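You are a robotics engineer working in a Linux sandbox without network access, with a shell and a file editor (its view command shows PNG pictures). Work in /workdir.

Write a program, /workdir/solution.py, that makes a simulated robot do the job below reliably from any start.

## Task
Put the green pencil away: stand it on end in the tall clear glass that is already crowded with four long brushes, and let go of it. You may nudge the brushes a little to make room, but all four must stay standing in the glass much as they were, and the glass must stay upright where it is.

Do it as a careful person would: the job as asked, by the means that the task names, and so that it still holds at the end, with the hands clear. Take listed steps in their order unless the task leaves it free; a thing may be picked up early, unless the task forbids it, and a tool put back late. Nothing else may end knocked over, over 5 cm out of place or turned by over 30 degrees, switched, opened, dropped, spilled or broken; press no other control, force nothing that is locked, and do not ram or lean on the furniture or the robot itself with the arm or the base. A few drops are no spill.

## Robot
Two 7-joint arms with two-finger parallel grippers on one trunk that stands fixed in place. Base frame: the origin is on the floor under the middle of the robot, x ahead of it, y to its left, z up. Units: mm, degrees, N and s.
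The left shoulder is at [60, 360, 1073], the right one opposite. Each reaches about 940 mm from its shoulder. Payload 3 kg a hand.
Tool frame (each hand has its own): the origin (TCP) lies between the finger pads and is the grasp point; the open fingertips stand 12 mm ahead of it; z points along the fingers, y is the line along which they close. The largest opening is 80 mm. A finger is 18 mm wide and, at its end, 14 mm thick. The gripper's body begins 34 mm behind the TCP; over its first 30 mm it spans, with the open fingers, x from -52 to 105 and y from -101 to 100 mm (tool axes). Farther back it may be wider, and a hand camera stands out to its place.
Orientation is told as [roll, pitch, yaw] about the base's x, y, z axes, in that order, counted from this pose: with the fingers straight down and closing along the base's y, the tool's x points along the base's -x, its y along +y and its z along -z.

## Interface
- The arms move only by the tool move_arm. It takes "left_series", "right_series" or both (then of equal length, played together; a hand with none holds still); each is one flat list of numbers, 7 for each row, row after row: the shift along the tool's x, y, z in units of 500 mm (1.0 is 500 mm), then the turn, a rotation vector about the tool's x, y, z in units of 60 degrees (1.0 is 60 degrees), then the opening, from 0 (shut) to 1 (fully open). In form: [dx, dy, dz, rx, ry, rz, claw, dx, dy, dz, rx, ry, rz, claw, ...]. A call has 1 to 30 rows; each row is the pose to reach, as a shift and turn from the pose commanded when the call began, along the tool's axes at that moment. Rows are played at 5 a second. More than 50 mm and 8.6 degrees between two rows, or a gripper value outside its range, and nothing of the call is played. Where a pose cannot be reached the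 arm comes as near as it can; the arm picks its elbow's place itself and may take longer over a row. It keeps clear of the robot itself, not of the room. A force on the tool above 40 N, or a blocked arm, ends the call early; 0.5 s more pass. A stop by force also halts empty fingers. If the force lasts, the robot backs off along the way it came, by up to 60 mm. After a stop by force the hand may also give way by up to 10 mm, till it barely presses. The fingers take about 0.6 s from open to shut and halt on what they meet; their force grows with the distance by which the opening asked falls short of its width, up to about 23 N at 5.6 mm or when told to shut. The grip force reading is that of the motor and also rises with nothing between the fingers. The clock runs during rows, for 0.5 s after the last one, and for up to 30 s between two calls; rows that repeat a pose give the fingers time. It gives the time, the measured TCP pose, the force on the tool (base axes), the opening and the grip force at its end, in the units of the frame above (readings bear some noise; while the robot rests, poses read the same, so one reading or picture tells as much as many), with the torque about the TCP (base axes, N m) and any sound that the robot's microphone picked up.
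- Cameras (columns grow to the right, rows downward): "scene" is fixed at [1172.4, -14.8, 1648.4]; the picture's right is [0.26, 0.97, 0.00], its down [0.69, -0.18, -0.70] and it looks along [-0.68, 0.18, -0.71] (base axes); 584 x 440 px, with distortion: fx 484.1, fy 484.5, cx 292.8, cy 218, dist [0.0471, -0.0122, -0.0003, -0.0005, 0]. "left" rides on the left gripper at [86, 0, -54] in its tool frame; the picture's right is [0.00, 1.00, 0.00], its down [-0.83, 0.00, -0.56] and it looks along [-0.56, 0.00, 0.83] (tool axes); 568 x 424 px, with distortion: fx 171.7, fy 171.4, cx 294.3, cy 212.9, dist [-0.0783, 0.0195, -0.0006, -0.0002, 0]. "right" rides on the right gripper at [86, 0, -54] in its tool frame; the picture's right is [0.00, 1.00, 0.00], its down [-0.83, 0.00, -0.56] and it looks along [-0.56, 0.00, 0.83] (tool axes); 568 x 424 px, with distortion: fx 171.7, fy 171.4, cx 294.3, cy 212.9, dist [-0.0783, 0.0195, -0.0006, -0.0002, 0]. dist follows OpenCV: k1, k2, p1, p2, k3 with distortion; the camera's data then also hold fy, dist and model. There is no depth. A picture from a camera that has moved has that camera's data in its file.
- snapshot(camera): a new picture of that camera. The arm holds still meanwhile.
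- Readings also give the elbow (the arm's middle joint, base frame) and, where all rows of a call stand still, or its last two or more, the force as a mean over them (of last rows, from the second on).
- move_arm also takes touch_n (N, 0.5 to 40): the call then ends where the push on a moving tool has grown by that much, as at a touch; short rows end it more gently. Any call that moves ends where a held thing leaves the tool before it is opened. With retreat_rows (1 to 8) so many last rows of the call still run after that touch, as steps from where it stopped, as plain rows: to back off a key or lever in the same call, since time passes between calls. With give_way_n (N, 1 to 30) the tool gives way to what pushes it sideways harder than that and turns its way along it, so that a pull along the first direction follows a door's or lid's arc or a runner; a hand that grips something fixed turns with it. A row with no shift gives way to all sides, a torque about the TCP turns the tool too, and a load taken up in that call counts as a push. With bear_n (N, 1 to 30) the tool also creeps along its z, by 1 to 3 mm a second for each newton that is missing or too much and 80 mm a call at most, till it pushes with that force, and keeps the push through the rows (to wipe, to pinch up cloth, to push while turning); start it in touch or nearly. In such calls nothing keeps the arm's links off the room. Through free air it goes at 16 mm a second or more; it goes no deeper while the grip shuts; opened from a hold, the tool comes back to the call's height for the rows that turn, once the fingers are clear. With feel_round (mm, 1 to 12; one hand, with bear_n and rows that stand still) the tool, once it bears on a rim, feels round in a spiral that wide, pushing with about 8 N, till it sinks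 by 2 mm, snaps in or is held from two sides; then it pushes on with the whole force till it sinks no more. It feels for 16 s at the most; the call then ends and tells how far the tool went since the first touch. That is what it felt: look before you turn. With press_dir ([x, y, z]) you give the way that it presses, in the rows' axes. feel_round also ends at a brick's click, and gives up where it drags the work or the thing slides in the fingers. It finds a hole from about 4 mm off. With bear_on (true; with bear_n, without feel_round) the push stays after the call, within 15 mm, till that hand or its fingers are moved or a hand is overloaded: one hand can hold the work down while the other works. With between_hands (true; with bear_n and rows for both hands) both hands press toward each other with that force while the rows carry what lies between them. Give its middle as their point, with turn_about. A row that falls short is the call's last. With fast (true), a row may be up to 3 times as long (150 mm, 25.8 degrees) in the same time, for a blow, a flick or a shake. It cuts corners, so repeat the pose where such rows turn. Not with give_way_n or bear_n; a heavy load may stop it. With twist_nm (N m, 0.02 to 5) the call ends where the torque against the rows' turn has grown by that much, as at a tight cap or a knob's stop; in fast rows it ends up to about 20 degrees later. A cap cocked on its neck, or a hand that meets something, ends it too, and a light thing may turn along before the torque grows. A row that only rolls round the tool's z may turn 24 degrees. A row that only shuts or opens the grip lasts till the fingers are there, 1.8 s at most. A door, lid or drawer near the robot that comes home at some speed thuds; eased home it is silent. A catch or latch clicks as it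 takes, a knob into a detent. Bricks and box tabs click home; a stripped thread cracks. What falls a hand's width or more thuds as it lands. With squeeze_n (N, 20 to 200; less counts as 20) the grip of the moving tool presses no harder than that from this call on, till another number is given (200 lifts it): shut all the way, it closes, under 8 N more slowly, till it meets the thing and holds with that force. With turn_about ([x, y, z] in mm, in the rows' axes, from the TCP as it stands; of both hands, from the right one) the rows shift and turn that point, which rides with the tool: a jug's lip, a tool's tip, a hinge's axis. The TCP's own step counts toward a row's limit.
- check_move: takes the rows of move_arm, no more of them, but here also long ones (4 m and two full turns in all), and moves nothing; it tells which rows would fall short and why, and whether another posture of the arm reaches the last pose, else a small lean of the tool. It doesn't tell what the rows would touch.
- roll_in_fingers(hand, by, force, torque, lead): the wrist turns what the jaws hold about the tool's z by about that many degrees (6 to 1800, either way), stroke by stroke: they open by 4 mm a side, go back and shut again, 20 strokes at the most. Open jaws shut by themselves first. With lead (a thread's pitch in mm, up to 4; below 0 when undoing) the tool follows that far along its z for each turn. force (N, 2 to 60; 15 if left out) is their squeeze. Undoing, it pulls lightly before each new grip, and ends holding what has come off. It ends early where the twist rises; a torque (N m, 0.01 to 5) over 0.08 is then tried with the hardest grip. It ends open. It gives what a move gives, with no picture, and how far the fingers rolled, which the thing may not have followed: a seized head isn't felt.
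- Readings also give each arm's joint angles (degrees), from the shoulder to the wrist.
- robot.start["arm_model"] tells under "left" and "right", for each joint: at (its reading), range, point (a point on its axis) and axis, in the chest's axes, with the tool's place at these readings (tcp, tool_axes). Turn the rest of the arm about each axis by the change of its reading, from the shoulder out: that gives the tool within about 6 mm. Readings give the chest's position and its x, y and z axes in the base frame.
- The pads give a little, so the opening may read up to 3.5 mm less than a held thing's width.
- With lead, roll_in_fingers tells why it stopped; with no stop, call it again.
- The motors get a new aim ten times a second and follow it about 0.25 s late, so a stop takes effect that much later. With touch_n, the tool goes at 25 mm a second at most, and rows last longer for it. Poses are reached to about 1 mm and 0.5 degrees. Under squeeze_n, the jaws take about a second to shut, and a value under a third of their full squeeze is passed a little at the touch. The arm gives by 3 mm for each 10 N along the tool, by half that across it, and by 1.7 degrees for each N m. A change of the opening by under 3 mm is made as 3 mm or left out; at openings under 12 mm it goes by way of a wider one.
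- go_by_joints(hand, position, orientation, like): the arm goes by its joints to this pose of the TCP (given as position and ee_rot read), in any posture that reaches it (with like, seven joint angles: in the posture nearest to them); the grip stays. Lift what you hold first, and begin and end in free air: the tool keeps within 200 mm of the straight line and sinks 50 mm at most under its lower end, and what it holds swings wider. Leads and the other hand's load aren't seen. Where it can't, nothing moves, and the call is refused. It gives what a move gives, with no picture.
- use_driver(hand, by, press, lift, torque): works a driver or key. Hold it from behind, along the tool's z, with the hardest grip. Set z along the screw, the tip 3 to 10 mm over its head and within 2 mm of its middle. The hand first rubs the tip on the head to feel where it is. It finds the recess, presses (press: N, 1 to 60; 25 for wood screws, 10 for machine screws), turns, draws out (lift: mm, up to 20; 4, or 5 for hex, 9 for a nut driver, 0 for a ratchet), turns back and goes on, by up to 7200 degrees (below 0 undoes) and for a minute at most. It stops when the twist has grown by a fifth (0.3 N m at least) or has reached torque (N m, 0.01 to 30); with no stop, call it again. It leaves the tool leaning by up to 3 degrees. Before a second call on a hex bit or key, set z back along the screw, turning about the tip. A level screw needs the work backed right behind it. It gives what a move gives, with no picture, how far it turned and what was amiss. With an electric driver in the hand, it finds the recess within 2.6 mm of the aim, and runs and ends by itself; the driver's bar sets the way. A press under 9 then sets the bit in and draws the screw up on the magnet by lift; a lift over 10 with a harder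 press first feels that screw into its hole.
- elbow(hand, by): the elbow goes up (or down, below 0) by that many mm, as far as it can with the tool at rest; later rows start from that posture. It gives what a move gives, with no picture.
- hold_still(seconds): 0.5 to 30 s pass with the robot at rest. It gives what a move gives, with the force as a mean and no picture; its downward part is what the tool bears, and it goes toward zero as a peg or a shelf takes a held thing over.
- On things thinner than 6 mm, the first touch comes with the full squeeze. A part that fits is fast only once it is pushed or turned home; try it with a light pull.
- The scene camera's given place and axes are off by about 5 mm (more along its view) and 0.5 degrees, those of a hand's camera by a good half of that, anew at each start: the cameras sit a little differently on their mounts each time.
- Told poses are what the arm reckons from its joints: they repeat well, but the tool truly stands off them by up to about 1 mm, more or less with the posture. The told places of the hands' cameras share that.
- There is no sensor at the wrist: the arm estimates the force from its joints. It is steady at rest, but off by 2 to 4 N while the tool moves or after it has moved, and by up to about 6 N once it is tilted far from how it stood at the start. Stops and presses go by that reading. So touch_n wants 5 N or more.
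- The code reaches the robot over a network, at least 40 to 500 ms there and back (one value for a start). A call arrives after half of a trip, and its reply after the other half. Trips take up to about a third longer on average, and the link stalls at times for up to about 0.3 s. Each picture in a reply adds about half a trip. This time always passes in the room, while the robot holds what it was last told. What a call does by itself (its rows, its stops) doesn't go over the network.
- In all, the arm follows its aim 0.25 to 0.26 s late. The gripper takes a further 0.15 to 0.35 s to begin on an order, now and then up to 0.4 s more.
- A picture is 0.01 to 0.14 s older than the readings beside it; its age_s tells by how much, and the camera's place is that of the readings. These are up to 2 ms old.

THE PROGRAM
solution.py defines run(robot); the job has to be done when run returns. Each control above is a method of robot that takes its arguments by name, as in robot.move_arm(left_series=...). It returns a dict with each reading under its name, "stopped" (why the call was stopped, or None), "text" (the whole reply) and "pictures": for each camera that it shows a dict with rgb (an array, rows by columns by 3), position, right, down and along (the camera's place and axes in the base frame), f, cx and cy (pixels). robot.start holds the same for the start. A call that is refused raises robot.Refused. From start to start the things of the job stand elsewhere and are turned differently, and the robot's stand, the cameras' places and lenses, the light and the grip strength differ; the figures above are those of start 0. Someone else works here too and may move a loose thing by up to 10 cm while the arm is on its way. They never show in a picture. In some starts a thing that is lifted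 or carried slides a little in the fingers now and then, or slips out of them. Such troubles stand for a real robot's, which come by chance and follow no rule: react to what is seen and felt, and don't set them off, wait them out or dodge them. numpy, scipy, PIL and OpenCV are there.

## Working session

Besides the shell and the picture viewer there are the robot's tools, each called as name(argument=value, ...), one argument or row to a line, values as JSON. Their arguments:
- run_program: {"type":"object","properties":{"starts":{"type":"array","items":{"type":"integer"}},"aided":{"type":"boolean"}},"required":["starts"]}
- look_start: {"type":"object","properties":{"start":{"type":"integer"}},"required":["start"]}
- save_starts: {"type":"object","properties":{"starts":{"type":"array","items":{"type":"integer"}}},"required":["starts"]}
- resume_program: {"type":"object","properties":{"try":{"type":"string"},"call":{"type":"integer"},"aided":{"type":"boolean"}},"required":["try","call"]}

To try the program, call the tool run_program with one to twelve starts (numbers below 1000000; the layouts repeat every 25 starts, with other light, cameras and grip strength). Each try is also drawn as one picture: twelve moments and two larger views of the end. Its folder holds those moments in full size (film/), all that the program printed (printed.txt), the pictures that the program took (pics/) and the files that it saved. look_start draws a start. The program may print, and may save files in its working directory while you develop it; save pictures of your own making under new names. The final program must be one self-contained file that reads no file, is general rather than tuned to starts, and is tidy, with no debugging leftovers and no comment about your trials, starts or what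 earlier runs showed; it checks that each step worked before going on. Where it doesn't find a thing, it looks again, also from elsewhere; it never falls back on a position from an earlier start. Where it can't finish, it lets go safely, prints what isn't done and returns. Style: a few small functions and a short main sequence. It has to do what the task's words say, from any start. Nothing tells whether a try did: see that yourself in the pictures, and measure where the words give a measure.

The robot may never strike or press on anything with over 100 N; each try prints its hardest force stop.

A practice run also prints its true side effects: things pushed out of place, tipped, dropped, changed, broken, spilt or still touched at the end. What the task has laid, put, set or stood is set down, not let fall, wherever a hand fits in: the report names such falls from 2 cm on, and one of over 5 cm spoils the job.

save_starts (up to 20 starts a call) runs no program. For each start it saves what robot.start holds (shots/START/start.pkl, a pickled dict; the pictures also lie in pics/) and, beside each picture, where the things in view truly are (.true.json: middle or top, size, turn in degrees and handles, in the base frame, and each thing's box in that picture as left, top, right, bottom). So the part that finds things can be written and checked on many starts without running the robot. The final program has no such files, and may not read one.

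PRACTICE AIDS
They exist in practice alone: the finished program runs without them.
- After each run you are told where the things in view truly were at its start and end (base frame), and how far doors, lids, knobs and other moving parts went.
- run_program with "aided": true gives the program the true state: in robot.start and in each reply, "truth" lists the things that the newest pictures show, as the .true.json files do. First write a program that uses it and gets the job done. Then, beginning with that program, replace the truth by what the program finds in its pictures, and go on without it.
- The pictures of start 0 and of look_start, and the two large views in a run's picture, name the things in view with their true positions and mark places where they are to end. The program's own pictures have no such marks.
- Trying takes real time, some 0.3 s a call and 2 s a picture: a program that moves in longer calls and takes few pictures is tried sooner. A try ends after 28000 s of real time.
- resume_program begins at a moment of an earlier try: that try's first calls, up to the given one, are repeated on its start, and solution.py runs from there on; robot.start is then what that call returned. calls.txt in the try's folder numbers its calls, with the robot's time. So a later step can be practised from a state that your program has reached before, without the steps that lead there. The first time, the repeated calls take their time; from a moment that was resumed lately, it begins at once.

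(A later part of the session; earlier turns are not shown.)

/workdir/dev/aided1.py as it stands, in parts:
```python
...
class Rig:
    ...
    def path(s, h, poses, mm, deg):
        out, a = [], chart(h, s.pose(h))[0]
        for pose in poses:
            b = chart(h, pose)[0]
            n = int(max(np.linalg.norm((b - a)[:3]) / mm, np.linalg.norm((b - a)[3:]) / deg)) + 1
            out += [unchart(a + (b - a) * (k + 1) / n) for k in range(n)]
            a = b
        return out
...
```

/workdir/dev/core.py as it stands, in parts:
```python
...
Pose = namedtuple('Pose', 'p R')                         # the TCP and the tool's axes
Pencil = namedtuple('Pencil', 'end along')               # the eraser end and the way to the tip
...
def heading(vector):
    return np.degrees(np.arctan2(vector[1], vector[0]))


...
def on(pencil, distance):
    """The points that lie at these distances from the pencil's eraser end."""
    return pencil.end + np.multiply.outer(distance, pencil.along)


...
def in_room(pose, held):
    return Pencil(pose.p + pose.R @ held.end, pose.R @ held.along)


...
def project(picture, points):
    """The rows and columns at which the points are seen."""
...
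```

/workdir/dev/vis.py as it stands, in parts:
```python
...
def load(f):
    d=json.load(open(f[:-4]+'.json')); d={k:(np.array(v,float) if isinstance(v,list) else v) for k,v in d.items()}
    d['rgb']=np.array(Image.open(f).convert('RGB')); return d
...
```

run_program(
  starts=[25,26,27,28,29,30,32,33,35,36,37,38],
  aided=true,
)

```text
start 25: the program ran to its end; ended at 170 s after 64 calls; force stops 0; side effects: none; picture: runs/009_start25/film.png
truly, at the start (base frame, mm): pencil middle [631.0, -140.0, 804.0], turned -101.0 degrees; tall glass middle [641.0, 468.0, 875.0], turned -169.0 degrees; art brush middle [623.0, 458.0, 926.0], turned -151.0 degrees; art brush middle [631.0, 449.0, 926.0], turned -119.0 degrees; art brush middle [648.0, 447.0, 926.0], turned -71.0 degrees; art brush middle [657.0, 456.0, 924.0], turned -75.0 degrees
truly, at the end (base frame, mm): pencil middle [638.0, 483.0, 898.0], turned -115.0 degrees; tall glass middle [641.0, 468.0, 875.0], turned -169.0 degrees; art brush middle [623.0, 458.0, 926.0], turned -151.0 degrees; art brush middle [631.0, 449.0, 926.0], turned -119.0 degrees; art brush middle [648.0, 447.0, 926.0], turned -71.0 degrees; art brush middle [657.0, 456.0, 924.0], turned -75.0 degrees
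find_glass [639.8 467.7] n4 err [-1.2 -0.3] [0.4s]
find_pencil [ 630.  -140.6] -101 err 0.7 -0.8 0.4 [2.8s]
choose_plan DIRECT left slant 10 n7 to [628. 485.] way -108 checks 1 [0.9s]
Trying again: the pencil has slipped out of the fingers
find_glass [639.8 467.7] n4 err [-1.2 -0.3] [0.4s]
find_pencil [ 630.  -138.2] -100 err 1.4 -0.8 0.6 [2.8s]
choose_plan DIRECT left slant 0 n7 to [630. 487.] way -108 checks 1 [1.0s]
see_sag 15.45946296282284 inhand [ 2.5 -1.1 23.9] sag 18.3 [0.1s]
find_glass [639.7 468.2] n4 err [-1.3  0.2] [0.3s]
Done: the pencil stands in the glass, and the brushes are as they were.

start 26: the program ran to its end; ended at 319 s after 139 calls; force stops 0; side effects: none; picture: runs/009_start26/film.png
truly, at the start (base frame, mm): pencil middle [801.0, -37.0, 804.0], turned 116.0 degrees; tall glass middle [737.0, 202.0, 875.0], turned -31.0 degrees; art brush middle [757.0, 197.0, 926.0], turned -13.0 degrees; art brush middle [758.0, 209.0, 926.0], turned 18.0 degrees; art brush middle [746.0, 222.0, 926.0], turned 66.0 degrees; art brush middle [733.0, 221.0, 924.0], turned 63.0 degrees
truly, at the end (base frame, mm): pencil middle [730.0, 184.0, 900.0], turned 64.0 degrees; tall glass middle [737.0, 202.0, 875.0], turned -31.0 degrees; art brush middle [757.0, 197.0, 926.0], turned -13.0 degrees; art brush middle [758.0, 209.0, 926.0], turned 18.0 degrees; art brush middle [746.0, 222.0, 926.0], turned 66.0 degrees; art brush middle [733.0, 221.0, 924.0], turned 63.0 degrees
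truly, parts that move: engraver emergency stop slides from 0 (shut) to 6 (open) mm: 0 at the start, 0 to 0 on the way, 0 at the end; engraver hood turns from 0 (shut) to 135 (open) degrees: -0 at the start, -0 to -0 on the way, -0 at the end; engraver park button slides from 0 (shut) to 3 (open) mm: -0 at the start, -0 to -0 on the way, -0 at the end; engraver start button slides from 0 (shut) to 3 (open) mm: -0 at the start, -0 to -0 on the way, -0 at the end; right work clamp turns from 0 (shut) to 90 (open) degrees: 90 at the start, 90 to 90 on the way, 90 at the end; engraver power switch turns from -12 (shut) to 12 (open) degrees: -12 at the start, -12 to -12 on the way, -12 at the end; engraver bed slides from 0 (shut) to 175 (open) mm: 0 at the start, 0 to 0 on the way, 0 at the end
find_glass [737.3 200.7] n4 err [ 0.3 -1.3] [0.4s]
find_pencil [800.1 -37.2] 116 err 0.2 0.9 -0.1 [2.8s]
choose_plan RELAY left slant 22 n7 to [790. 426.] way -120 checks 3 [1.6s]
Trying again: the pencil has slipped out of the fingers
find_glass [737.2 200.8] n4 err [ 0.2 -1.2] [0.4s]
find_pencil [761.6   8. ] 121 err -1.2 0.0 0.3 [2.6s]
choose_plan RELAY left slant 12 n7 to [775. 400.] way 60 checks 4 [2.2s]
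find_glass [737.  200.8] n4 err [ 0.  -1.2] [0.4s]
find_pencil [776.4 396.6] -121 err 0.2 0.6 -0.6 [2.3s]
choose_plan DIRECT left slant 0 n7 to [727. 179.] way 42 checks 1 [0.6s]
Trying again: the pencil has slipped out of the fingers
find_glass [736.8 201.2] n4 err [-0.2 -0.8] [0.3s]
find_pencil [781.2 503.2] -110 err 0.7 0.4 -0.3 [2.5s]
choose_plan DIRECT left slant 0 n7 to [731. 179.] way 42 checks 1 [0.8s]
Trying again: the pencil has slipped out of the fingers
find_glass [737. 201.] n4 err [ 0. -1.] [0.3s]
find_pencil [782.1 503.1] -111 err 0.8 0.4 -0.6 [2.1s]
choose_plan DIRECT left slant 0 n7 to [727. 179.] way 42 checks 1 [0.6s]
see_sag 0.36610315683911177 inhand [1.1 0.1 0.4] sag 0.4 [0.2s]
find_glass [737. 201.] n4 err [ 0. -1.] [0.4s]
Done: the pencil stands in the glass, and the brushes are as they were.

start 27: the program ran to its end; ended at 350 s after 139 calls; force stops 0; side effects: none; picture: runs/009_start27/film.png
truly, at the start (base frame, mm): pencil middle [811.0, -169.0, 804.0], turned -84.0 degrees; tall glass middle [770.0, 231.0, 875.0], turned -22.0 degrees; art brush middle [791.0, 229.0, 926.0], turned -3.0 degrees; art brush middle [789.0, 241.0, 926.0], turned 28.0 degrees; art brush middle [775.0, 252.0, 926.0], turned 76.0 degrees; art brush middle [763.0, 249.0, 924.0], turned 73.0 degrees; eraser middle [729.0, -300.0, 806.0], turned -90.0 degrees
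truly, at the end (base frame, mm): pencil middle [768.0, 212.0, 899.0], turned 72.0 degrees; tall glass middle [770.0, 231.0, 875.0], turned -22.0 degrees; art brush middle [791.0, 229.0, 926.0], turned -3.0 degrees; art brush middle [789.0, 241.0, 926.0], turned 28.0 degrees; art brush middle [775.0, 252.0, 926.0], turned 76.0 degrees; art brush middle [763.0, 249.0, 924.0], turned 73.0 degrees; eraser middle [729.0, -300.0, 806.0], turned -90.0 degrees
find_glass [770.  231.2] n4 err [0.  0.2] [0.4s]
find_pencil [ 811.2 -169. ] -85 err 0.0 0.2 -0.5 [2.7s]
choose_plan RELAY right slant 0 n3 to [775. -50.] way 0 checks 2 [1.2s]
find_glass [770.  231.2] n4 err [0.  0.2] [0.4s]
find_pencil [775.3 -50.4] -75 err -0.5 0.5 -0.4 [2.8s]
choose_plan DIRECT left slant 20 n7 to [767. 208.] way 43 checks 1 [0.6s]
Trying again: the pencil has slipped out of the fingers
find_glass [770.  231.2] n4 err [0.  0.2] [0.3s]
find_pencil [774.5 -48.4] -76 err -0.5 0.7 -0.1 [2.2s]
choose_plan DIRECT left slant 20 n7 to [767. 208.] way 43 checks 1 [0.5s]
Trying again: the pencil has slipped out of the fingers
find_glass [770.2 231.2] n4 err [0.2 0.2] [0.3s]
find_pencil [765.4 -43.8] -76 err -0.1 0.4 -0.3 [2.7s]
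choose_plan DIRECT left slant 20 n7 to [767. 208.] way 43 checks 1 [0.5s]
Trying again: the pencil has slipped out of the fingers
find_glass [770.  231.2] n4 err [0.  0.2] [0.3s]
find_pencil [761.4 -40.7] -76 err -0.2 0.5 -0.6 [2.5s]
choose_plan DIRECT left slant 20 n7 to [767. 208.] way 43 checks 1 [0.6s]
see_sag 6.257343014521423 inhand [3.2 0.1 7.7] sag 6.5 [0.2s]
find_glass [770.  231.2] n4 err [0.  0.2] [0.3s]
Done: the pencil stands in the glass, and the brushes are as they were.

start 28: the program ran to its end; ended at 104 s after 41 calls; force stops 0; side effects: none; picture: runs/009_start28/film.png
truly, at the start (base frame, mm): pencil middle [758.0, -169.0, 804.0], turned -56.0 degrees; tall glass middle [758.0, 225.0, 875.0], turned -80.0 degrees; art brush middle [768.0, 206.0, 926.0], turned -62.0 degrees; art brush middle [777.0, 214.0, 926.0], turned -30.0 degrees; art brush middle [779.0, 232.0, 926.0], turned 18.0 degrees; art brush middle [770.0, 241.0, 924.0], turned 14.0 degrees
truly, at the end (base frame, mm): pencil middle [752.0, 208.0, 899.0], turned 96.0 degrees; tall glass middle [758.0, 225.0, 875.0], turned -80.0 degrees; art brush middle [768.0, 206.0, 926.0], turned -62.0 degrees; art brush middle [777.0, 214.0, 926.0], turned -30.0 degrees; art brush middle [779.0, 232.0, 926.0], turned 17.0 degrees; art brush middle [770.0, 241.0, 924.0], turned 14.0 degrees
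find_glass [758.3 226. ] n4 err [0.3 1. ] [0.4s]
find_pencil [ 757.6 -167.9] -55 err -1.1 0.3 0.6 [2.7s]
choose_plan DIRECT left slant 10 n7 to [741. 222.] way -53 checks 1 [0.5s]
see_sag 5.342056206925913 inhand [0.9 1.4 7.2] sag 5.5 [0.2s]
find_glass [758.  225.8] n4 err [0.  0.8] [0.3s]
Done: the pencil stands in the glass, and the brushes are as they were.

start 29: the program ran to its end; ended at 1894 s after 926 calls; force stops 0; side effects: none; picture: runs/009_start29/film.png
truly, at the start (base frame, mm): pencil middle [766.0, -39.0, 804.0], turned -124.0 degrees; tall glass middle [772.0, 92.0, 875.0], turned 114.0 degrees; art brush middle [758.0, 108.0, 926.0], turned 133.0 degrees; art brush middle [751.0, 98.0, 926.0], turned 164.0 degrees; art brush middle [753.0, 80.0, 926.0], turned -148.0 degrees; art brush middle [764.0, 74.0, 924.0], turned -151.0 degrees
truly, at the end (base frame, mm): pencil middle [851.0, 253.0, 804.0], turned -76.0 degrees; tall glass middle [772.0, 92.0, 875.0], turned 114.0 degrees; art brush middle [758.0, 108.0, 926.0], turned 133.0 degrees; art brush middle [751.0, 98.0, 926.0], turned 164.0 degrees; art brush middle [753.0, 80.0, 926.0], turned -148.0 degrees; art brush middle [764.0, 74.0, 924.0], turned -151.0 degrees
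truly, parts that move: engraver emergency stop slides from 0 (shut) to 6 (open) mm: 0 at the start, 0 to 0 on the way, 0 at the end; engraver park button slides from 0 (shut) to 3 (open) mm: -0 at the start, -0 to -0 on the way, -0 at the end; engraver start button slides from 0 (shut) to 3 (open) mm: -0 at the start, -0 to -0 on the way, -0 at the end; engraver hood turns from 0 (shut) to 135 (open) degrees: -0 at the start, -0 to -0 on the way, -0 at the end
: the pencil has slipped out of the fingers
find_glass [771.   92.8] n4 err [-1.   0.8] [0.7s]
find_pencil [ 756.4 -139.3] -60 err -1.0 -0.2 -0.4 [2.7s]
choose_plan RELAY right slant 0 n3 to [ 775. -150.] way 0 checks 7 [1.1s]
Trying again: the pencil has slipped out of the fingers
find_glass [770.7  92.8] n4 err [-1.3  0.8] [0.7s]
find_pencil [ 760. -144.] -56 err 0.3 -1.4 -0.3 [5.2s]
choose_plan RELAY right slant 0 n3 to [ 800. -100.] way 0 checks 7 [1.2s]
find_glass [770.7  92.8] n4 err [-1.3  0.8] [0.6s]
find_pencil [800.7 -99. ] -15 err -0.0 -1.0 0.0 [5.2s]
choose_plan DIRECT left slant 20 n7 to [790. 116.] way -81 checks 1 [0.4s]
see_sag None inhand [-0.8  1.3  1.1] sag 0.4 [0.1s]
Trying again: the pencil does not hang in the fingers as it should
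find_glass [770.8  92.8] n4 err [-1.2  0.8] [0.7s]
find_pencil [ 801.  -100.7] -15 err -0.8 -1.0 -0.1 [5.2s]
choose_plan DIRECT left slant 20 n7 to [790. 116.] way -81 checks 1 [0.4s]
see_sag None inhand [1.3 0.9 4.8] sag 3.8 [0.1s]
Trying again: the pencil does not hang in the fingers as it should
Trying again: the pencil has slipped out of the fingers
find_glass [770.7  92.7] n4 err [-1.3  0.7] [0.7s]
find_pencil [792.2 -99.2] -16 err -0.7 -0.4 0.0 [5.2s]
choose_plan RELAY left slant 22 n7 to [842. 279.] way -75 checks 42 [13.8s]
find_glass [770.8  92.8] n4 err [-1.2  0.8] [0.7s]
find_pencil [850.3 249.9] -75 err -1.0 -0.4 0.2 [5.1s]
choose_plan DIRECT left slant 20 n7 to [773. 128.] way -102 checks 1 [0.4s]
see_sag None inhand [-0.5  0.7  1.3] sag 0.7 [0.2s]
Trying again: the pencil does not hang in the fingers as it should
find_glass [770.8  93. ] n4 err [-1.2  1. ] [0.7s]
find_pencil [849.7 249.3] -75 err -0.6 -1.2 -0.0 [4.4s]
choose_plan DIRECT left slant 0 n7 to [793. 114.] way -95 checks 1 [0.3s]
Trying again: the pencil has slipped out of the fingers
find_glass [770.7  92.5] n4 err [-1.3  0.5] [0.5s]
find_pencil [852.2 255.4] -76 err -0.5 -0.7 0.2 [4.1s]
choose_plan DIRECT left slant 0 n7 to [793. 113.] way -95 checks 1 [0.3s]
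see_sag None inhand [-0.1  1.1 14.7] sag 11.1 [0.1s]
Trying again: the pencil does not hang in the fingers as it should
find_glass [770.8  93. ] n4 err [-1.2  1. ] [0.6s]
find_pencil [851.2 254.7] -76 err -0.8 -0.6 0.1 [4.9s]
choose_plan DIRECT left slant 0 n7 to [794.  88.] way -97 checks 1 [0.7s]
see_sag None inhand [-0.9  0.8  4. ] sag 3.0 [0.2s]
Trying again: the pencil does not hang in the fingers as it should
Not done: the pencil has not been seen standing in the glass.

start 30: the program ran to its end; ended at 156 s after 68 calls; force stops 0; side effects: none; picture: runs/009_start30/film.png
truly, at the start (base frame, mm): pencil middle [698.0, 35.0, 804.0], turned 155.0 degrees; tall glass middle [762.0, -93.0, 875.0], turned 46.0 degrees; art brush middle [771.0, -74.0, 926.0], turned 64.0 degrees; art brush middle [760.0, -72.0, 926.0], turned 96.0 degrees; art brush middle [744.0, -80.0, 926.0], turned 144.0 degrees; art brush middle [742.0, -93.0, 924.0], turned 140.0 degrees
truly, at the end (base frame, mm): pencil middle [771.0, -109.0, 899.0], turned 104.0 degrees; tall glass middle [762.0, -93.0, 875.0], turned 46.0 degrees; art brush middle [771.0, -74.0, 926.0], turned 64.0 degrees; art brush middle [760.0, -72.0, 926.0], turned 96.0 degrees; art brush middle [744.0, -80.0, 926.0], turned 144.0 degrees; art brush middle [742.0, -93.0, 924.0], turned 140.0 degrees
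find_glass [761.2 -93.5] n4 err [-0.8 -0.5] [0.4s]
find_pencil [698.9  34.5] 155 err -1.0 0.1 0.1 [2.7s]
choose_plan RELAY right slant 12 n7 to [ 725. -400.] way 105 checks 2 [1.8s]
find_glass [761.5 -93.5] n4 err [-0.5 -0.5] [0.4s]
find_pencil [ 725.4 -400.5] -75 err -0.6 -0.5 0.4 [2.7s]
choose_plan DIRECT right slant 0 n7 to [ 772. -113.] way 78 checks 1 [0.8s]
see_sag 0.5050584128203789 inhand [-0.1 -0.   1.2] sag 0.9 [0.1s]
find_glass [761.3 -93.3] n4 err [-0.7 -0.3] [0.3s]
Done: the pencil stands in the glass, and the brushes are as they were.

start 32: the program ran to its end; ended at 106 s after 45 calls; force stops 0; side effects: none; picture: runs/009_start32/film.png
truly, at the start (base frame, mm): pencil middle [779.0, 29.0, 804.0], turned -61.0 degrees; tall glass middle [859.0, 238.0, 875.0], turned -94.0 degrees; art brush middle [864.0, 217.0, 926.0], turned -76.0 degrees; art brush middle [875.0, 223.0, 926.0], turned -44.0 degrees; art brush middle [881.0, 239.0, 926.0], turned 4.0 degrees; art brush middle [875.0, 250.0, 924.0], turned 1.0 degrees
truly, at the end (base frame, mm): pencil middle [848.0, 223.0, 899.0], turned 82.0 degrees; tall glass middle [859.0, 238.0, 875.0], turned -94.0 degrees; art brush middle [864.0, 217.0, 926.0], turned -75.0 degrees; art brush middle [875.0, 223.0, 926.0], turned -44.0 degrees; art brush middle [881.0, 239.0, 926.0], turned 4.0 degrees; art brush middle [875.0, 250.0, 924.0], turned 1.0 degrees
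truly, parts that move: engraver emergency stop slides from 0 (shut) to 6 (open) mm: 0 at the start, 0 to 0 on the way, 0 at the end; engraver hood turns from 0 (shut) to 135 (open) degrees: -0 at the start, -0 to -0 on the way, -0 at the end; engraver park button slides from 0 (shut) to 3 (open) mm: -0 at the start, -0 to -0 on the way, -0 at the end
find_glass [857.5 238.3] n4 err [-1.5  0.3] [0.4s]
find_pencil [778.7  29.8] -61 err -0.8 0.1 -0.2 [2.7s]
choose_plan DIRECT left slant 0 n7 to [839. 237.] way -66 checks 6 [0.9s]
see_sag -0.25922835827902574 inhand [-0.1 -0.6  0. ] sag 0.0 [0.2s]
find_glass [857.7 238.5] n4 err [-1.3  0.5] [0.4s]
Done: the pencil stands in the glass, and the brushes are as they were.

start 33: the program ran to its end; ended at 317 s after 138 calls; force stops 0; side effects: none; picture: runs/009_start33/film.png
truly, at the start (base frame, mm): pencil middle [668.0, -166.0, 804.0], turned 131.0 degrees; tall glass middle [810.0, 282.0, 875.0], turned 36.0 degrees; art brush middle [822.0, 299.0, 926.0], turned 54.0 degrees; art brush middle [811.0, 303.0, 926.0], turned 86.0 degrees; art brush middle [795.0, 298.0, 926.0], turned 134.0 degrees; art brush middle [790.0, 286.0, 924.0], turned 131.0 degrees
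truly, at the end (base frame, mm): pencil middle [829.0, 284.0, 900.0], turned -155.0 degrees; tall glass middle [810.0, 282.0, 875.0], turned 36.0 degrees; art brush middle [822.0, 299.0, 926.0], turned 54.0 degrees; art brush middle [811.0, 303.0, 926.0], turned 86.0 degrees; art brush middle [795.0, 298.0, 926.0], turned 134.0 degrees; art brush middle [790.0, 286.0, 924.0], turned 130.0 degrees
truly, parts that move: engraver emergency stop slides from 0 (shut) to 6 (open) mm: 0 at the start, 0 to 0 on the way, 0 at the end; engraver hood turns from 0 (shut) to 135 (open) degrees: -0 at the start, -0 to -0 on the way, -0 at the end; engraver park button slides from 0 (shut) to 3 (open) mm: -0 at the start, -0 to -0 on the way, -0 at the end; engraver start button slides from 0 (shut) to 3 (open) mm: -0 at the start, -0 to -0 on the way, -0 at the end; engraver power switch turns from -12 (shut) to 12 (open) degrees: -12 at the start, -12 to -12 on the way, -12 at the end
find_glass [810.5 282.2] n4 err [0.5 0.2] [0.4s]
find_pencil [ 667.7 -162.8] 131 err 2.7 -1.9 0.2 [2.8s]
choose_plan RELAY left slant 12 n3 to [725.   0.] way 60 checks 3 [1.9s]
find_glass [810.7 282. ] n4 err [0.7 0. ] [0.3s]
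find_pencil [727.6   2.1] -119 err -0.9 1.3 0.5 [2.6s]
choose_plan DIRECT left slant 20 n7 to [823. 268.] way 67 checks 1 [0.7s]
see_sag 0.029470539588668458 inhand [-0.6 -0.6  0.3] sag -0.0 [0.1s]
find_glass [810.7 282. ] n4 err [0.7 0. ] [0.3s]
find_pencil None [23.1s]
Not done: the pencil was found neither on the bench nor in the glass.

start 35: the program ran to its end; ended at 384 s after 162 calls; force stops 0; side effects: none; picture: runs/009_start35/film.png
truly, at the start (base frame, mm): pencil middle [745.0, -168.0, 804.0], turned 118.0 degrees; tall glass middle [808.0, 255.0, 875.0], turned -105.0 degrees; art brush middle [809.0, 234.0, 926.0], turned -87.0 degrees; art brush middle [820.0, 237.0, 926.0], turned -56.0 degrees; art brush middle [830.0, 252.0, 926.0], turned -8.0 degrees; art brush middle [826.0, 264.0, 924.0], turned -11.0 degrees
truly, at the end (base frame, mm): pencil middle [792.0, 245.0, 900.0], turned 47.0 degrees; tall glass middle [808.0, 255.0, 875.0], turned -105.0 degrees; art brush middle [809.0, 234.0, 926.0], turned -87.0 degrees; art brush middle [820.0, 237.0, 926.0], turned -56.0 degrees; art brush middle [830.0, 252.0, 926.0], turned -8.0 degrees; art brush middle [826.0, 264.0, 924.0], turned -11.0 degrees
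truly, parts that move: engraver emergency stop slides from 0 (shut) to 6 (open) mm: 0 at the start, 0 to 0 on the way, 0 at the end; engraver park button slides from 0 (shut) to 3 (open) mm: -0 at the start, -0 to -0 on the way, -0 at the end
find_glass [806.3 254.5] n4 err [-1.7 -0.5] [0.4s]
find_pencil [ 743.8 -168.1] 118 err 0.5 1.1 0.1 [2.8s]
choose_plan RELAY right slant 0 n3 to [775. -50.] way 0 checks 2 [1.5s]
find_glass [806.5 254.3] n4 err [-1.5 -0.7] [0.3s]
find_pencil [774.7 -50.9] -75 err 0.5 -1.5 -0.3 [2.7s]
choose_plan DIRECT left slant 20 n7 to [789. 260.] way -83 checks 1 [0.7s]
Trying again: the pencil has slipped out of the fingers
find_glass [806.2 254.3] n4 err [-1.8 -0.7] [0.3s]
find_pencil [770.8 -37.8] -75 err 0.5 -1.4 -0.2 [2.8s]
choose_plan DIRECT left slant 20 n7 to [789. 260.] way -83 checks 1 [0.7s]
Trying again: the pencil has slipped out of the fingers
find_glass [806.  254.3] n4 err [-2.  -0.7] [0.3s]
find_pencil [770.1 -35.3] -75 err 0.1 -0.9 -0.0 [2.5s]
choose_plan DIRECT left slant 20 n7 to [788. 260.] way -83 checks 1 [0.6s]
Trying again: the pencil has slipped out of the fingers
find_glass [806.3 254.3] n4 err [-1.7 -0.7] [0.3s]
find_pencil [767.3 -27.7] -74 err 0.5 -0.9 -0.5 [2.2s]
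choose_plan DIRECT left slant 20 n7 to [789. 260.] way -83 checks 1 [0.5s]
Trying again: the pencil has slipped out of the fingers
find_glass [806.3 254.5] n4 err [-1.7 -0.5] [0.3s]
find_pencil [766.  -26.9] -74 err 0.6 -1.2 -0.2 [2.7s]
choose_plan DIRECT left slant 20 n7 to [789. 260.] way -83 checks 1 [0.6s]
see_sag 7.296520566388583 inhand [3.4 0.4 9.1] sag 7.4 [0.1s]
find_glass [806.3 254.3] n4 err [-1.7 -0.7] [0.3s]
Done: the pencil stands in the glass, and the brushes are as they were.

start 36: the program ran to its end; ended at 99 s after 41 calls; force stops 0; side effects: none; picture: runs/009_start36/film.png
truly, at the start (base frame, mm): pencil middle [774.0, -62.0, 804.0], turned 50.0 degrees; tall glass middle [697.0, 195.0, 875.0], turned -106.0 degrees; art brush middle [698.0, 174.0, 926.0], turned -88.0 degrees; art brush middle [709.0, 177.0, 926.0], turned -56.0 degrees; art brush middle [719.0, 192.0, 926.0], turned -8.0 degrees; art brush middle [715.0, 204.0, 924.0], turned -11.0 degrees; eraser middle [750.0, -298.0, 806.0], turned -90.0 degrees
truly, at the end (base frame, mm): pencil middle [678.0, 193.0, 900.0], turned 5.0 degrees; tall glass middle [697.0, 195.0, 875.0], turned -106.0 degrees; art brush middle [698.0, 174.0, 926.0], turned -88.0 degrees; art brush middle [709.0, 177.0, 926.0], turned -56.0 degrees; art brush middle [719.0, 192.0, 926.0], turned -8.0 degrees; art brush middle [715.0, 204.0, 924.0], turned -12.0 degrees
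find_glass [696.2 195.3] n4 err [-0.8  0.3] [0.4s]
find_pencil [774.  -62.4] 50 err -0.3 -0.3 -0.1 [2.8s]
choose_plan DIRECT right slant 0 n7 to [672. 193.] way -18 checks 1 [1.0s]
see_sag 4.432594586902616 inhand [-1.3 -0.1  5.7] sag 4.2 [0.2s]
find_glass [696.5 195.3] n4 err [-0.5  0.3] [0.3s]
Done: the pencil stands in the glass, and the brushes are as they were.

start 37: the program ran to its end; ended at 89 s after 39 calls; force stops 0; side effects: none; picture: runs/009_start37/film.png
truly, at the start (base frame, mm): pencil middle [740.0, -20.0, 804.0], turned -9.0 degrees; tall glass middle [782.0, -84.0, 875.0], turned -2.0 degrees; art brush middle [802.0, -78.0, 926.0], turned 16.0 degrees; art brush middle [796.0, -68.0, 926.0], turned 48.0 degrees; art brush middle [780.0, -62.0, 926.0], turned 96.0 degrees; art brush middle [769.0, -69.0, 924.0], turned 92.0 degrees
truly, at the end (base frame, mm): pencil middle [787.0, -102.0, 899.0], turned 87.0 degrees; tall glass middle [782.0, -84.0, 875.0], turned -2.0 degrees; art brush middle [802.0, -78.0, 926.0], turned 16.0 degrees; art brush middle [796.0, -68.0, 926.0], turned 48.0 degrees; art brush middle [780.0, -62.0, 926.0], turned 96.0 degrees; art brush middle [769.0, -69.0, 924.0], turned 92.0 degrees
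find_glass [781.  -83.7] n3 err [-1.   0.3] [0.4s]
find_pencil [739.  -19.4] -9 err -1.1 0.5 0.0 [2.8s]
choose_plan DIRECT right slant 20 n7 to [ 790. -106.] way 73 checks 1 [0.8s]
see_sag -0.15844417449502027 inhand [-1.8  1.   0.7] sag -0.2 [0.1s]
find_glass [780.7 -83.3] n4 err [-1.3  0.7] [0.4s]
Done: the pencil stands in the glass, and the brushes are as they were.

start 38: the program ran to its end; ended at 83 s after 40 calls; force stops 0; side effects: none; picture: runs/009_start38/film.png
truly, at the start (base frame, mm): pencil middle [779.0, 81.0, 804.0], turned -48.0 degrees; tall glass middle [741.0, 231.0, 875.0], turned 65.0 degrees; art brush middle [744.0, 252.0, 926.0], turned 84.0 degrees; art brush middle [732.0, 251.0, 926.0], turned 115.0 degrees; art brush middle [720.0, 237.0, 926.0], turned 163.0 degrees; art brush middle [722.0, 225.0, 924.0], turned 160.0 degrees
truly, at the end (base frame, mm): pencil middle [719.0, 157.0, 804.0], turned -48.0 degrees; tall glass middle [741.0, 231.0, 875.0], turned 65.0 degrees; art brush middle [744.0, 252.0, 926.0], turned 84.0 degrees; art brush middle [732.0, 251.0, 926.0], turned 115.0 degrees; art brush middle [720.0, 237.0, 926.0], turned 163.0 degrees; art brush middle [722.0, 225.0, 924.0], turned 160.0 degrees
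find_glass [739.8 230.5] n4 err [-1.2 -0.5] [0.4s]
find_pencil [778.4  79.9] -48 err 0.4 -1.2 -0.2 [2.9s]
choose_plan RELAY left slant 0 n3 to [750.   0.] way 0 checks 3 [1.7s]
Trying again: the fingers did not shut on the pencil
find_glass [739.8 230.3] n4 err [-1.2 -0.7] [0.4s]
find_pencil [717.4 156.3] -48 err -0.5 -1.7 0.1 [2.6s]
choose_plan None [7.2s]
Not done: no safe way was found to take the pencil to the glass.
```

```bash
cd /workdir && cat dev/vis.py && python - <<'EOF'
import sys,pickle; sys.path.insert(0,'dev')
from core import *
import cv2
L=pickle.load(open('runs/009_start29/log.pkl','rb'))
S=[e for e in L if 'stand_in_glass' in e['name']]
print(len(S))
tiles=[]
for e in S[:8]:
    h,held=e['held']; P=Pose(*e['poses'][h]); held=Pencil(*held); pic=e['pic']
    rc=project(pic,on(in_room(P,held),np.array([0.,172])))
    c=rc.mean(1).astype(int); im=np.pad(pic['rgb'],((80,80),(80,80),(0,0)))[c[0]:c[0]+160,c[1]:c[1]+160]
    tiles.append(cv2.resize(im,None,fx=2,fy=2,interpolation=cv2.INTER_CUBIC))
    print(h,P.p,round(heading(P.R[:,2])),rc.round().tolist(),pic['position'])
while len(tiles)<8: tiles.append(tiles[0]*0)
top=np.vstack([np.hstack(tiles[:4]),np.hstack(tiles[4:8])])
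full=S[0]['pic']['rgb']; full=cv2.resize(full,(int(full.shape[1]*640/full.shape[0]),640))
cv2.imwrite('dev/out29.png',np.hstack([top,full])[...,::-1])
EOF
```

```text
import numpy as np, cv2, json, pickle, glob
from PIL import Image
def load(f):
    d=json.load(open(f[:-4]+'.json')); d={k:(np.array(v,float) if isinstance(v,list) else v) for k,v in d.items()}
    d['rgb']=np.array(Image.open(f).convert('RGB')); return d
def project(pic,P):
    P=np.asarray(P,float); c=(P-pic['position'])@np.array([pic['right'],pic['down'],pic['along']]).T
    x,y=c[...,0]/c[...,2],c[...,1]/c[...,2]; k1,k2,p1,p2,k3=pic['dist']; r=x*x+y*y
    g=1+k1*r+k2*r*r+k3*r**3
    return np.stack([pic['f']*(x*g+2*p1*x*y+p2*(r+2*x*x))+pic['cx'],pic['fy']*(y*g+p1*(r+2*y*y)+2*p2*x*y)+pic['cy']],-1)
def crop(pic,c,r,z,pts=None):
    x0,y0=int(c[0]-r),int(c[1]-r)
    im=Image.fromarray(pic['rgb']).crop((x0,y0,x0+2*r,y0+2*r)).resize((2*r*z,2*r*z),Image.BICUBIC)
    im=np.array(im)
    if pts is not None:
        for u,v in pts: cv2.circle(im,(int((u-x0+.5)*z),int((v-y0+.5)*z)),1,(0,200,255),-1)
    return im
def sheet(ims,n,f):
    H=max(i.shape[0] for i in ims);W=max(i.shape[1] for i in ims)
    M=np.zeros((H*((len(ims)+n-1)//n),W*n,3),np.uint8)
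    for j,i in enumerate(ims):
        if i.ndim==2: i=np.dstack([i]*3)
        M[H*(j//n):H*(j//n)+i.shape[0],W*(j%n):W*(j%n)+i.shape[1]]=i
    Image.fromarray(M).save(f)
def rays(pic,uv):
    K=np.array([[pic['f'],0,pic['cx']],[0,pic['fy'],pic['cy']],[0,0,1.]])
    n=cv2.undistortPointsIter(np.asarray(uv,float).reshape(-1,1,2),K,np.asarray(pic['dist'],float),None,None,(3,50,1e-9)).reshape(-1,2)
    d=np.c_[n,np.ones(len(n))]@np.array([pic['right'],pic['down'],pic['along']])
    return d/np.linalg.norm(d,axis=1,keepdims=True)
def tri(obs):
    A=0;b=0
    for p,uv in obs:
        d=rays(p,[uv])[0]; M=np.eye(3)-np.outer(d,d); A=A+M; b=b+M@p['position']
    return np.linalg.solve(A,b)
8
left [ 793.7  114.4 1220.1] -75 [[58.0, 175.0], [356.0, 348.0]] [ 337.7 -607.5 1434.2]
left [ 852.8   53.8 1220.5] -75 [[63.0, 183.0], [416.0, 403.0]] [ 337.7 -607.5 1434.2]
left [ 793.5  173.4 1219.8] -65 [[50.0, 162.0], [335.0, 332.0]] [ 337.7 -607.5 1434.2]
left [ 789.8  115.4 1219.4] -71 [[59.0, 176.0], [355.0, 344.0]] [ 337.7 -607.5 1434.2]
left [ 850.4  115.8 1219.7] -70 [[55.0, 168.0], [390.0, 377.0]] [ 337.7 -607.5 1434.2]
left [ 773.7  127.8 1219.3] -72 [[58.0, 172.0], [339.0, 350.0]] [ 337.7 -607.5 1434.2]
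left [ 732.7   53.  1220.9] -65 [[73.0, 199.0], [341.0, 338.0]] [ 337.7 -607.5 1434.2]
left [ 794.5   88.5 1219.7] -76 [[64.0, 178.0], [367.0, 343.0]] [ 337.7 -607.5 1434.2]
```

View /workdir/dev/out29.png

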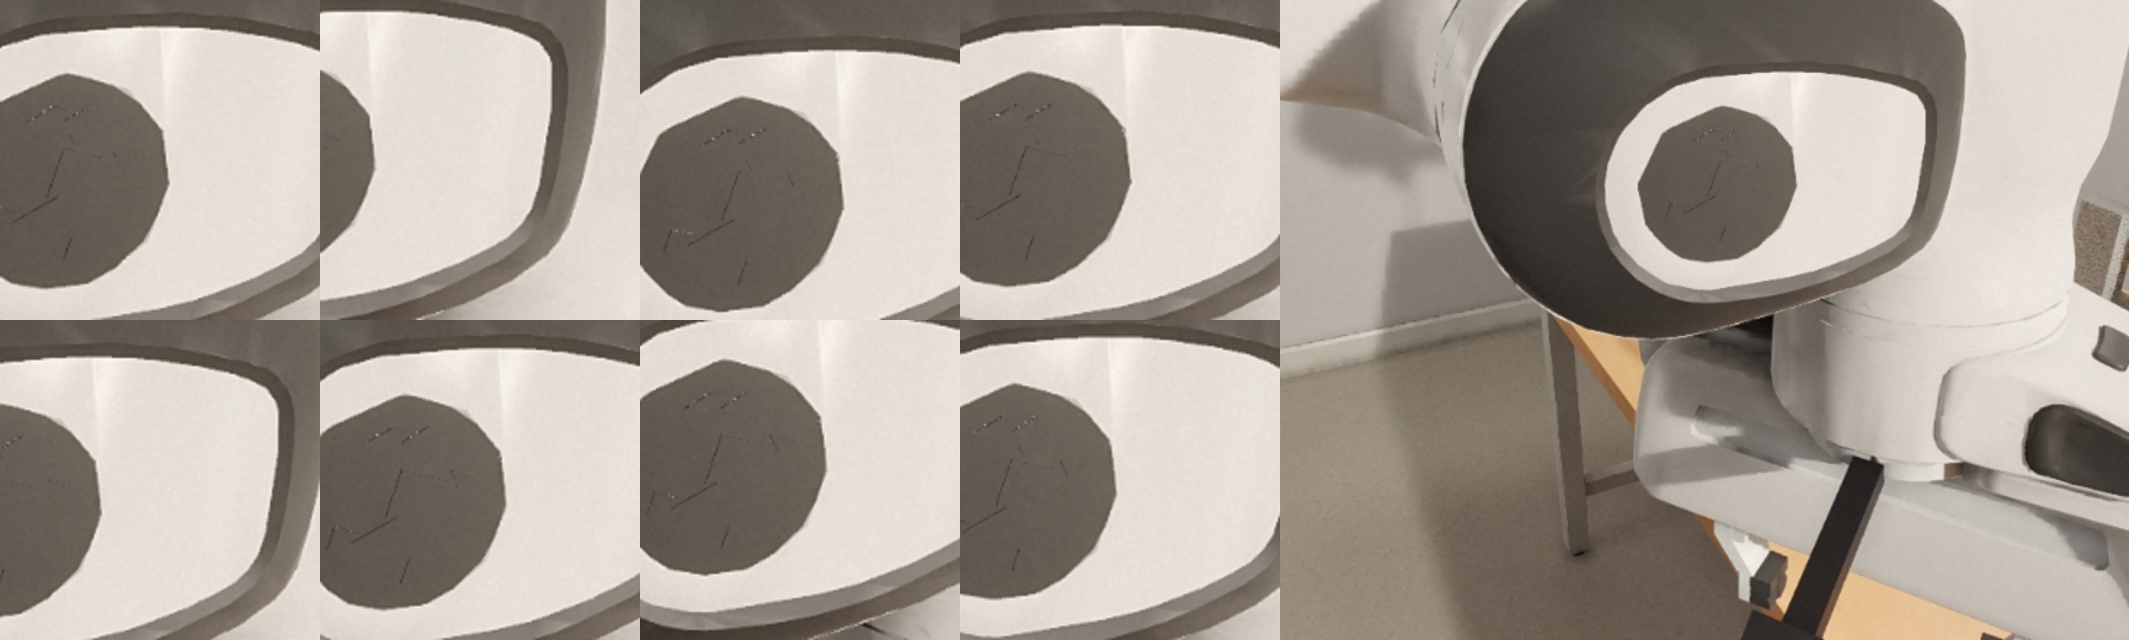

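save_starts(
  starts=[25,26,27,28,29,30,31,32,33,34,35,36,37,38,39,50,51,52,53,54],
)

```text
shots/25: start.pkl, pics/000_scene.true.json, pics/000_right.true.json, pics/000_left.true.json
shots/26: start.pkl, pics/000_scene.true.json, pics/000_right.true.json, pics/000_left.true.json
shots/27: start.pkl, pics/000_scene.true.json, pics/000_right.true.json, pics/000_left.true.json
shots/28: start.pkl, pics/000_scene.true.json, pics/000_right.true.json, pics/000_left.true.json
shots/29: start.pkl, pics/000_scene.true.json, pics/000_right.true.json, pics/000_left.true.json
shots/30: start.pkl, pics/000_scene.true.json, pics/000_right.true.json, pics/000_left.true.json
shots/31: start.pkl, pics/000_scene.true.json, pics/000_right.true.json, pics/000_left.true.json
shots/32: start.pkl, pics/000_scene.true.json, pics/000_right.true.json, pics/000_left.true.json
shots/33: start.pkl, pics/000_scene.true.json, pics/000_right.true.json, pics/000_left.true.json
shots/34: start.pkl, pics/000_scene.true.json, pics/000_right.true.json, pics/000_left.true.json
shots/35: start.pkl, pics/000_scene.true.json, pics/000_right.true.json, pics/000_left.true.json
shots/36: start.pkl, pics/000_scene.true.json, pics/000_right.true.json, pics/000_left.true.json
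shots/37: start.pkl, pics/000_scene.true.json, pics/000_right.true.json, pics/000_left.true.json
shots/38: start.pkl, pics/000_scene.true.json, pics/000_right.true.json, pics/000_left.true.json
shots/39: start.pkl, pics/000_scene.true.json, pics/000_right.true.json, pics/000_left.true.json
shots/50: start.pkl, pics/000_scene.true.json, pics/000_right.true.json, pics/000_left.true.json
shots/51: start.pkl, pics/000_scene.true.json, pics/000_right.true.json, pics/000_left.true.json
shots/52: start.pkl, pics/000_scene.true.json, pics/000_right.true.json, pics/000_left.true.json
shots/53: start.pkl, pics/000_scene.true.json, pics/000_right.true.json, pics/000_left.true.json
shots/54: start.pkl, pics/000_scene.true.json, pics/000_right.true.json, pics/000_left.true.json
```

save_starts(
  starts=[55,56,57,58,59,60,61,62,63,64,75,76,77,78,79,80,81,82,83,84],
)

```text
shots/55: start.pkl, pics/000_scene.true.json, pics/000_right.true.json, pics/000_left.true.json
shots/56: start.pkl, pics/000_scene.true.json, pics/000_right.true.json, pics/000_left.true.json
shots/57: start.pkl, pics/000_scene.true.json, pics/000_right.true.json, pics/000_left.true.json
shots/58: start.pkl, pics/000_scene.true.json, pics/000_right.true.json, pics/000_left.true.json
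shots/59: start.pkl, pics/000_scene.true.json, pics/000_right.true.json, pics/000_left.true.json
shots/60: start.pkl, pics/000_scene.true.json, pics/000_right.true.json, pics/000_left.true.json
shots/61: start.pkl, pics/000_scene.true.json, pics/000_right.true.json, pics/000_left.true.json
shots/62: start.pkl, pics/000_scene.true.json, pics/000_right.true.json, pics/000_left.true.json
shots/63: start.pkl, pics/000_scene.true.json, pics/000_right.true.json, pics/000_left.true.json
shots/64: start.pkl, pics/000_scene.true.json, pics/000_right.true.json, pics/000_left.true.json
shots/75: start.pkl, pics/000_scene.true.json, pics/000_right.true.json, pics/000_left.true.json
shots/76: start.pkl, pics/000_scene.true.json, pics/000_right.true.json, pics/000_left.true.json
shots/77: start.pkl, pics/000_scene.true.json, pics/000_right.true.json, pics/000_left.true.json
shots/78: start.pkl, pics/000_scene.true.json, pics/000_right.true.json, pics/000_left.true.json
shots/79: start.pkl, pics/000_scene.true.json, pics/000_right.true.json, pics/000_left.true.json
shots/80: start.pkl, pics/000_scene.true.json, pics/000_right.true.json, pics/000_left.true.json
shots/81: start.pkl, pics/000_scene.true.json, pics/000_right.true.json, pics/000_left.true.json
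shots/82: start.pkl, pics/000_scene.true.json, pics/000_right.true.json, pics/000_left.true.json
shots/83: start.pkl, pics/000_scene.true.json, pics/000_right.true.json, pics/000_left.true.json
shots/84: start.pkl, pics/000_scene.true.json, pics/000_right.true.json, pics/000_left.true.json
```

```bash
cd /workdir && python - <<'EOF'
import sys,pickle,glob,os; sys.path.insert(0,'dev')
from core import *
from vis import sheet
np.set_printoptions(suppress=True, precision=0, linewidth=200)
rows=[]
for s in sorted((int(os.path.basename(d)) for d in glob.glob('shots/*')),key=lambda s:(s%25,s)):
    p=pickle.load(open(f'shots/{s}/start.pkl','rb'))['pictures']['scene']
    P=np.array(p['position']); a=np.array(p['along']); hit=P+a*(850-P[2])/a[2]
    print(s,P,'aim',hit[:2],'az',round(heading(P-hit)),'el',round(np.degrees(np.arcsin(-a[2]))),'d',round(np.linalg.norm(P-hit)),'f',round(p['f']),p['rgb'].shape[:2])
EOF
```

```text
0 [1172.  -15. 1648.] aim [417. 188.] az -15 el 46 d 1118 f 484 (440, 584)
25 [ 716.  789. 1608.] aim [467.  78.] az 71 el 45 d 1069 f 473 (440, 584)
50 [1242.  256. 1571.] aim [270. 154.] az 6 el 36 d 1215 f 524 (440, 584)
75 [1202. -522. 1845.] aim [431. 183.] az -42 el 44 d 1443 f 586 (440, 584)
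1 [1176.  787. 1860.] aim [ 441. -101.] az 50 el 41 d 1533 f 586 (440, 584)
26 [1305.  191. 1500.] aim [423.  50.] az 9 el 36 d 1104 f 534 (440, 584)
51 [ 916. -373. 1674.] aim [541. 106.] az -52 el 54 d 1025 f 459 (440, 584)
76 [ 866.  765. 1426.] aim [ 461. -259.] az 68 el 28 d 1242 f 586 (440, 584)
2 [1149. -568. 1956.] aim [574.  77.] az -48 el 52 d 1403 f 575 (440, 584)
27 [ 904.  503. 1672.] aim [557. -72.] az 59 el 51 d 1061 f 529 (440, 584)
52 [1298. -370. 1965.] aim [562.  97.] az -32 el 52 d 1415 f 586 (440, 584)
77 [1164. -280. 1654.] aim [581.  92.] az -32 el 49 d 1060 f 442 (440, 584)
3 [1104. -396. 1598.] aim [561.  86.] az -42 el 46 d 1043 f 425 (440, 584)
28 [1073.  777. 1881.] aim [ 537. -154.] az 60 el 44 d 1489 f 586 (440, 584)
53 [ 748.  522. 1650.] aim [595. -24.] az 74 el 55 d 981 f 586 (440, 584)
78 [1066. -232. 1715.] aim [574.  84.] az -33 el 56 d 1044 f 446 (440, 584)
4 [1115. -494. 1911.] aim [531. 128.] az -47 el 51 d 1362 f 586 (440, 584)
29 [ 338. -608. 1434.] aim [821. 357.] az -117 el 28 d 1227 f 586 (440, 584)
54 [ 903. -459. 1624.] aim [517. 171.] az -58 el 46 d 1070 f 445 (440, 584)
79 [ 878.  670. 1900.] aim [ 538. -188.] az 68 el 49 d 1397 f 586 (440, 584)
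5 [ 830.  418. 1673.] aim [ 573. -298.] az 70 el 47 d 1121 f 520 (440, 584)
30 [ 968.  332. 1592.] aim [ 446. -136.] az 42 el 47 d 1021 f 517 (440, 584)
55 [ 906.  508. 1460.] aim [ 493. -290.] az 63 el 34 d 1086 f 541 (440, 584)
80 [ 935. -401. 1639.] aim [437.  14.] az -40 el 51 d 1021 f 521 (440, 584)
6 [1187. -341. 1532.] aim [511.  59.] az -31 el 41 d 1040 f 459 (440, 584)
31 [1044. -323. 1664.] aim [542.  78.] az -39 el 52 d 1037 f 449 (440, 584)
56 [ 974.  744. 1857.] aim [ 551. -191.] az 66 el 44 d 1438 f 586 (440, 584)
81 [1300. -727. 1619.] aim [526. 169.] az -49 el 33 d 1413 f 586 (440, 584)
7 [1068. -290. 1642.] aim [533. 205.] az -43 el 47 d 1076 f 464 (440, 584)
32 [1042. -323. 1648.] aim [551. 211.] az -47 el 48 d 1078 f 479 (440, 584)
57 [ 885.  476. 1702.] aim [518.  40.] az 50 el 56 d 1025 f 478 (440, 584)
82 [ 881.  529. 1708.] aim [499.   3.] az 54 el 53 d 1077 f 484 (440, 584)
8 [ 913.  677. 1494.] aim [ 479. -139.] az 62 el 35 d 1126 f 452 (440, 584)
33 [ 900. -391. 1689.] aim [575. 113.] az -57 el 54 d 1031 f 441 (440, 584)
58 [ 903. -527. 1579.] aim [546. 146.] az -62 el 44 d 1054 f 416 (440, 584)
83 [ 665. -446. 1701.] aim [588. 169.] az -83 el 54 d 1052 f 395 (440, 584)
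9 [ 812. -632. 1585.] aim [489. 185.] az -68 el 40 d 1145 f 484 (440, 584)
34 [ 955. -512. 1536.] aim [466.  53.] az -49 el 43 d 1014 f 477 (440, 584)
59 [1034. -469. 1500.] aim [482.  65.] az -44 el 40 d 1006 f 472 (440, 584)
84 [ 992. -343. 1637.] aim [532.  82.] az -43 el 51 d 1007 f 468 (440, 584)
10 [ 896.  718. 1510.] aim [ 485. -197.] az 66 el 33 d 1200 f 492 (440, 584)
35 [ 997. -326. 1712.] aim [609. 100.] az -48 el 56 d 1037 f 439 (440, 584)
60 [1276.  -54. 1601.] aim [481.  82.] az -10 el 43 d 1102 f 540 (440, 584)
11 [1172. -329. 1504.] aim [468. 104.] az -32 el 38 d 1054 f 420 (440, 584)
36 [1532. -254. 1686.] aim [437.  45.] az -15 el 36 d 1410 f 586 (440, 584)
61 [1178.  -81. 1635.] aim [480.  12.] az -8 el 48 d 1055 f 475 (440, 584)
12 [ 509.  896. 1609.] aim [ 700. -422.] az 98 el 30 d 1533 f 586 (440, 584)
37 [ 954.  411. 1590.] aim [ 467. -155.] az 49 el 45 d 1051 f 566 (440, 584)
62 [ 815. -611. 1648.] aim [488. 225.] az -69 el 42 d 1201 f 586 (440, 584)
13 [1126. -361. 1526.] aim [434. 229.] az -40 el 37 d 1133 f 455 (440, 584)
38 [1177.  224. 1574.] aim [446.  81.] az 11 el 44 d 1038 f 472 (440, 584)
63 [1046. -164. 1679.] aim [494. 121.] az -27 el 53 d 1036 f 474 (440, 584)
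14 [1056. -385. 1463.] aim [423. 334.] az -49 el 33 d 1137 f 464 (440, 584)
39 [ 998.  676. 1528.] aim [449.  87.] az 47 el 40 d 1053 f 528 (440, 584)
64 [1092. -290. 1505.] aim [452. 269.] az -41 el 38 d 1073 f 462 (440, 584)
```

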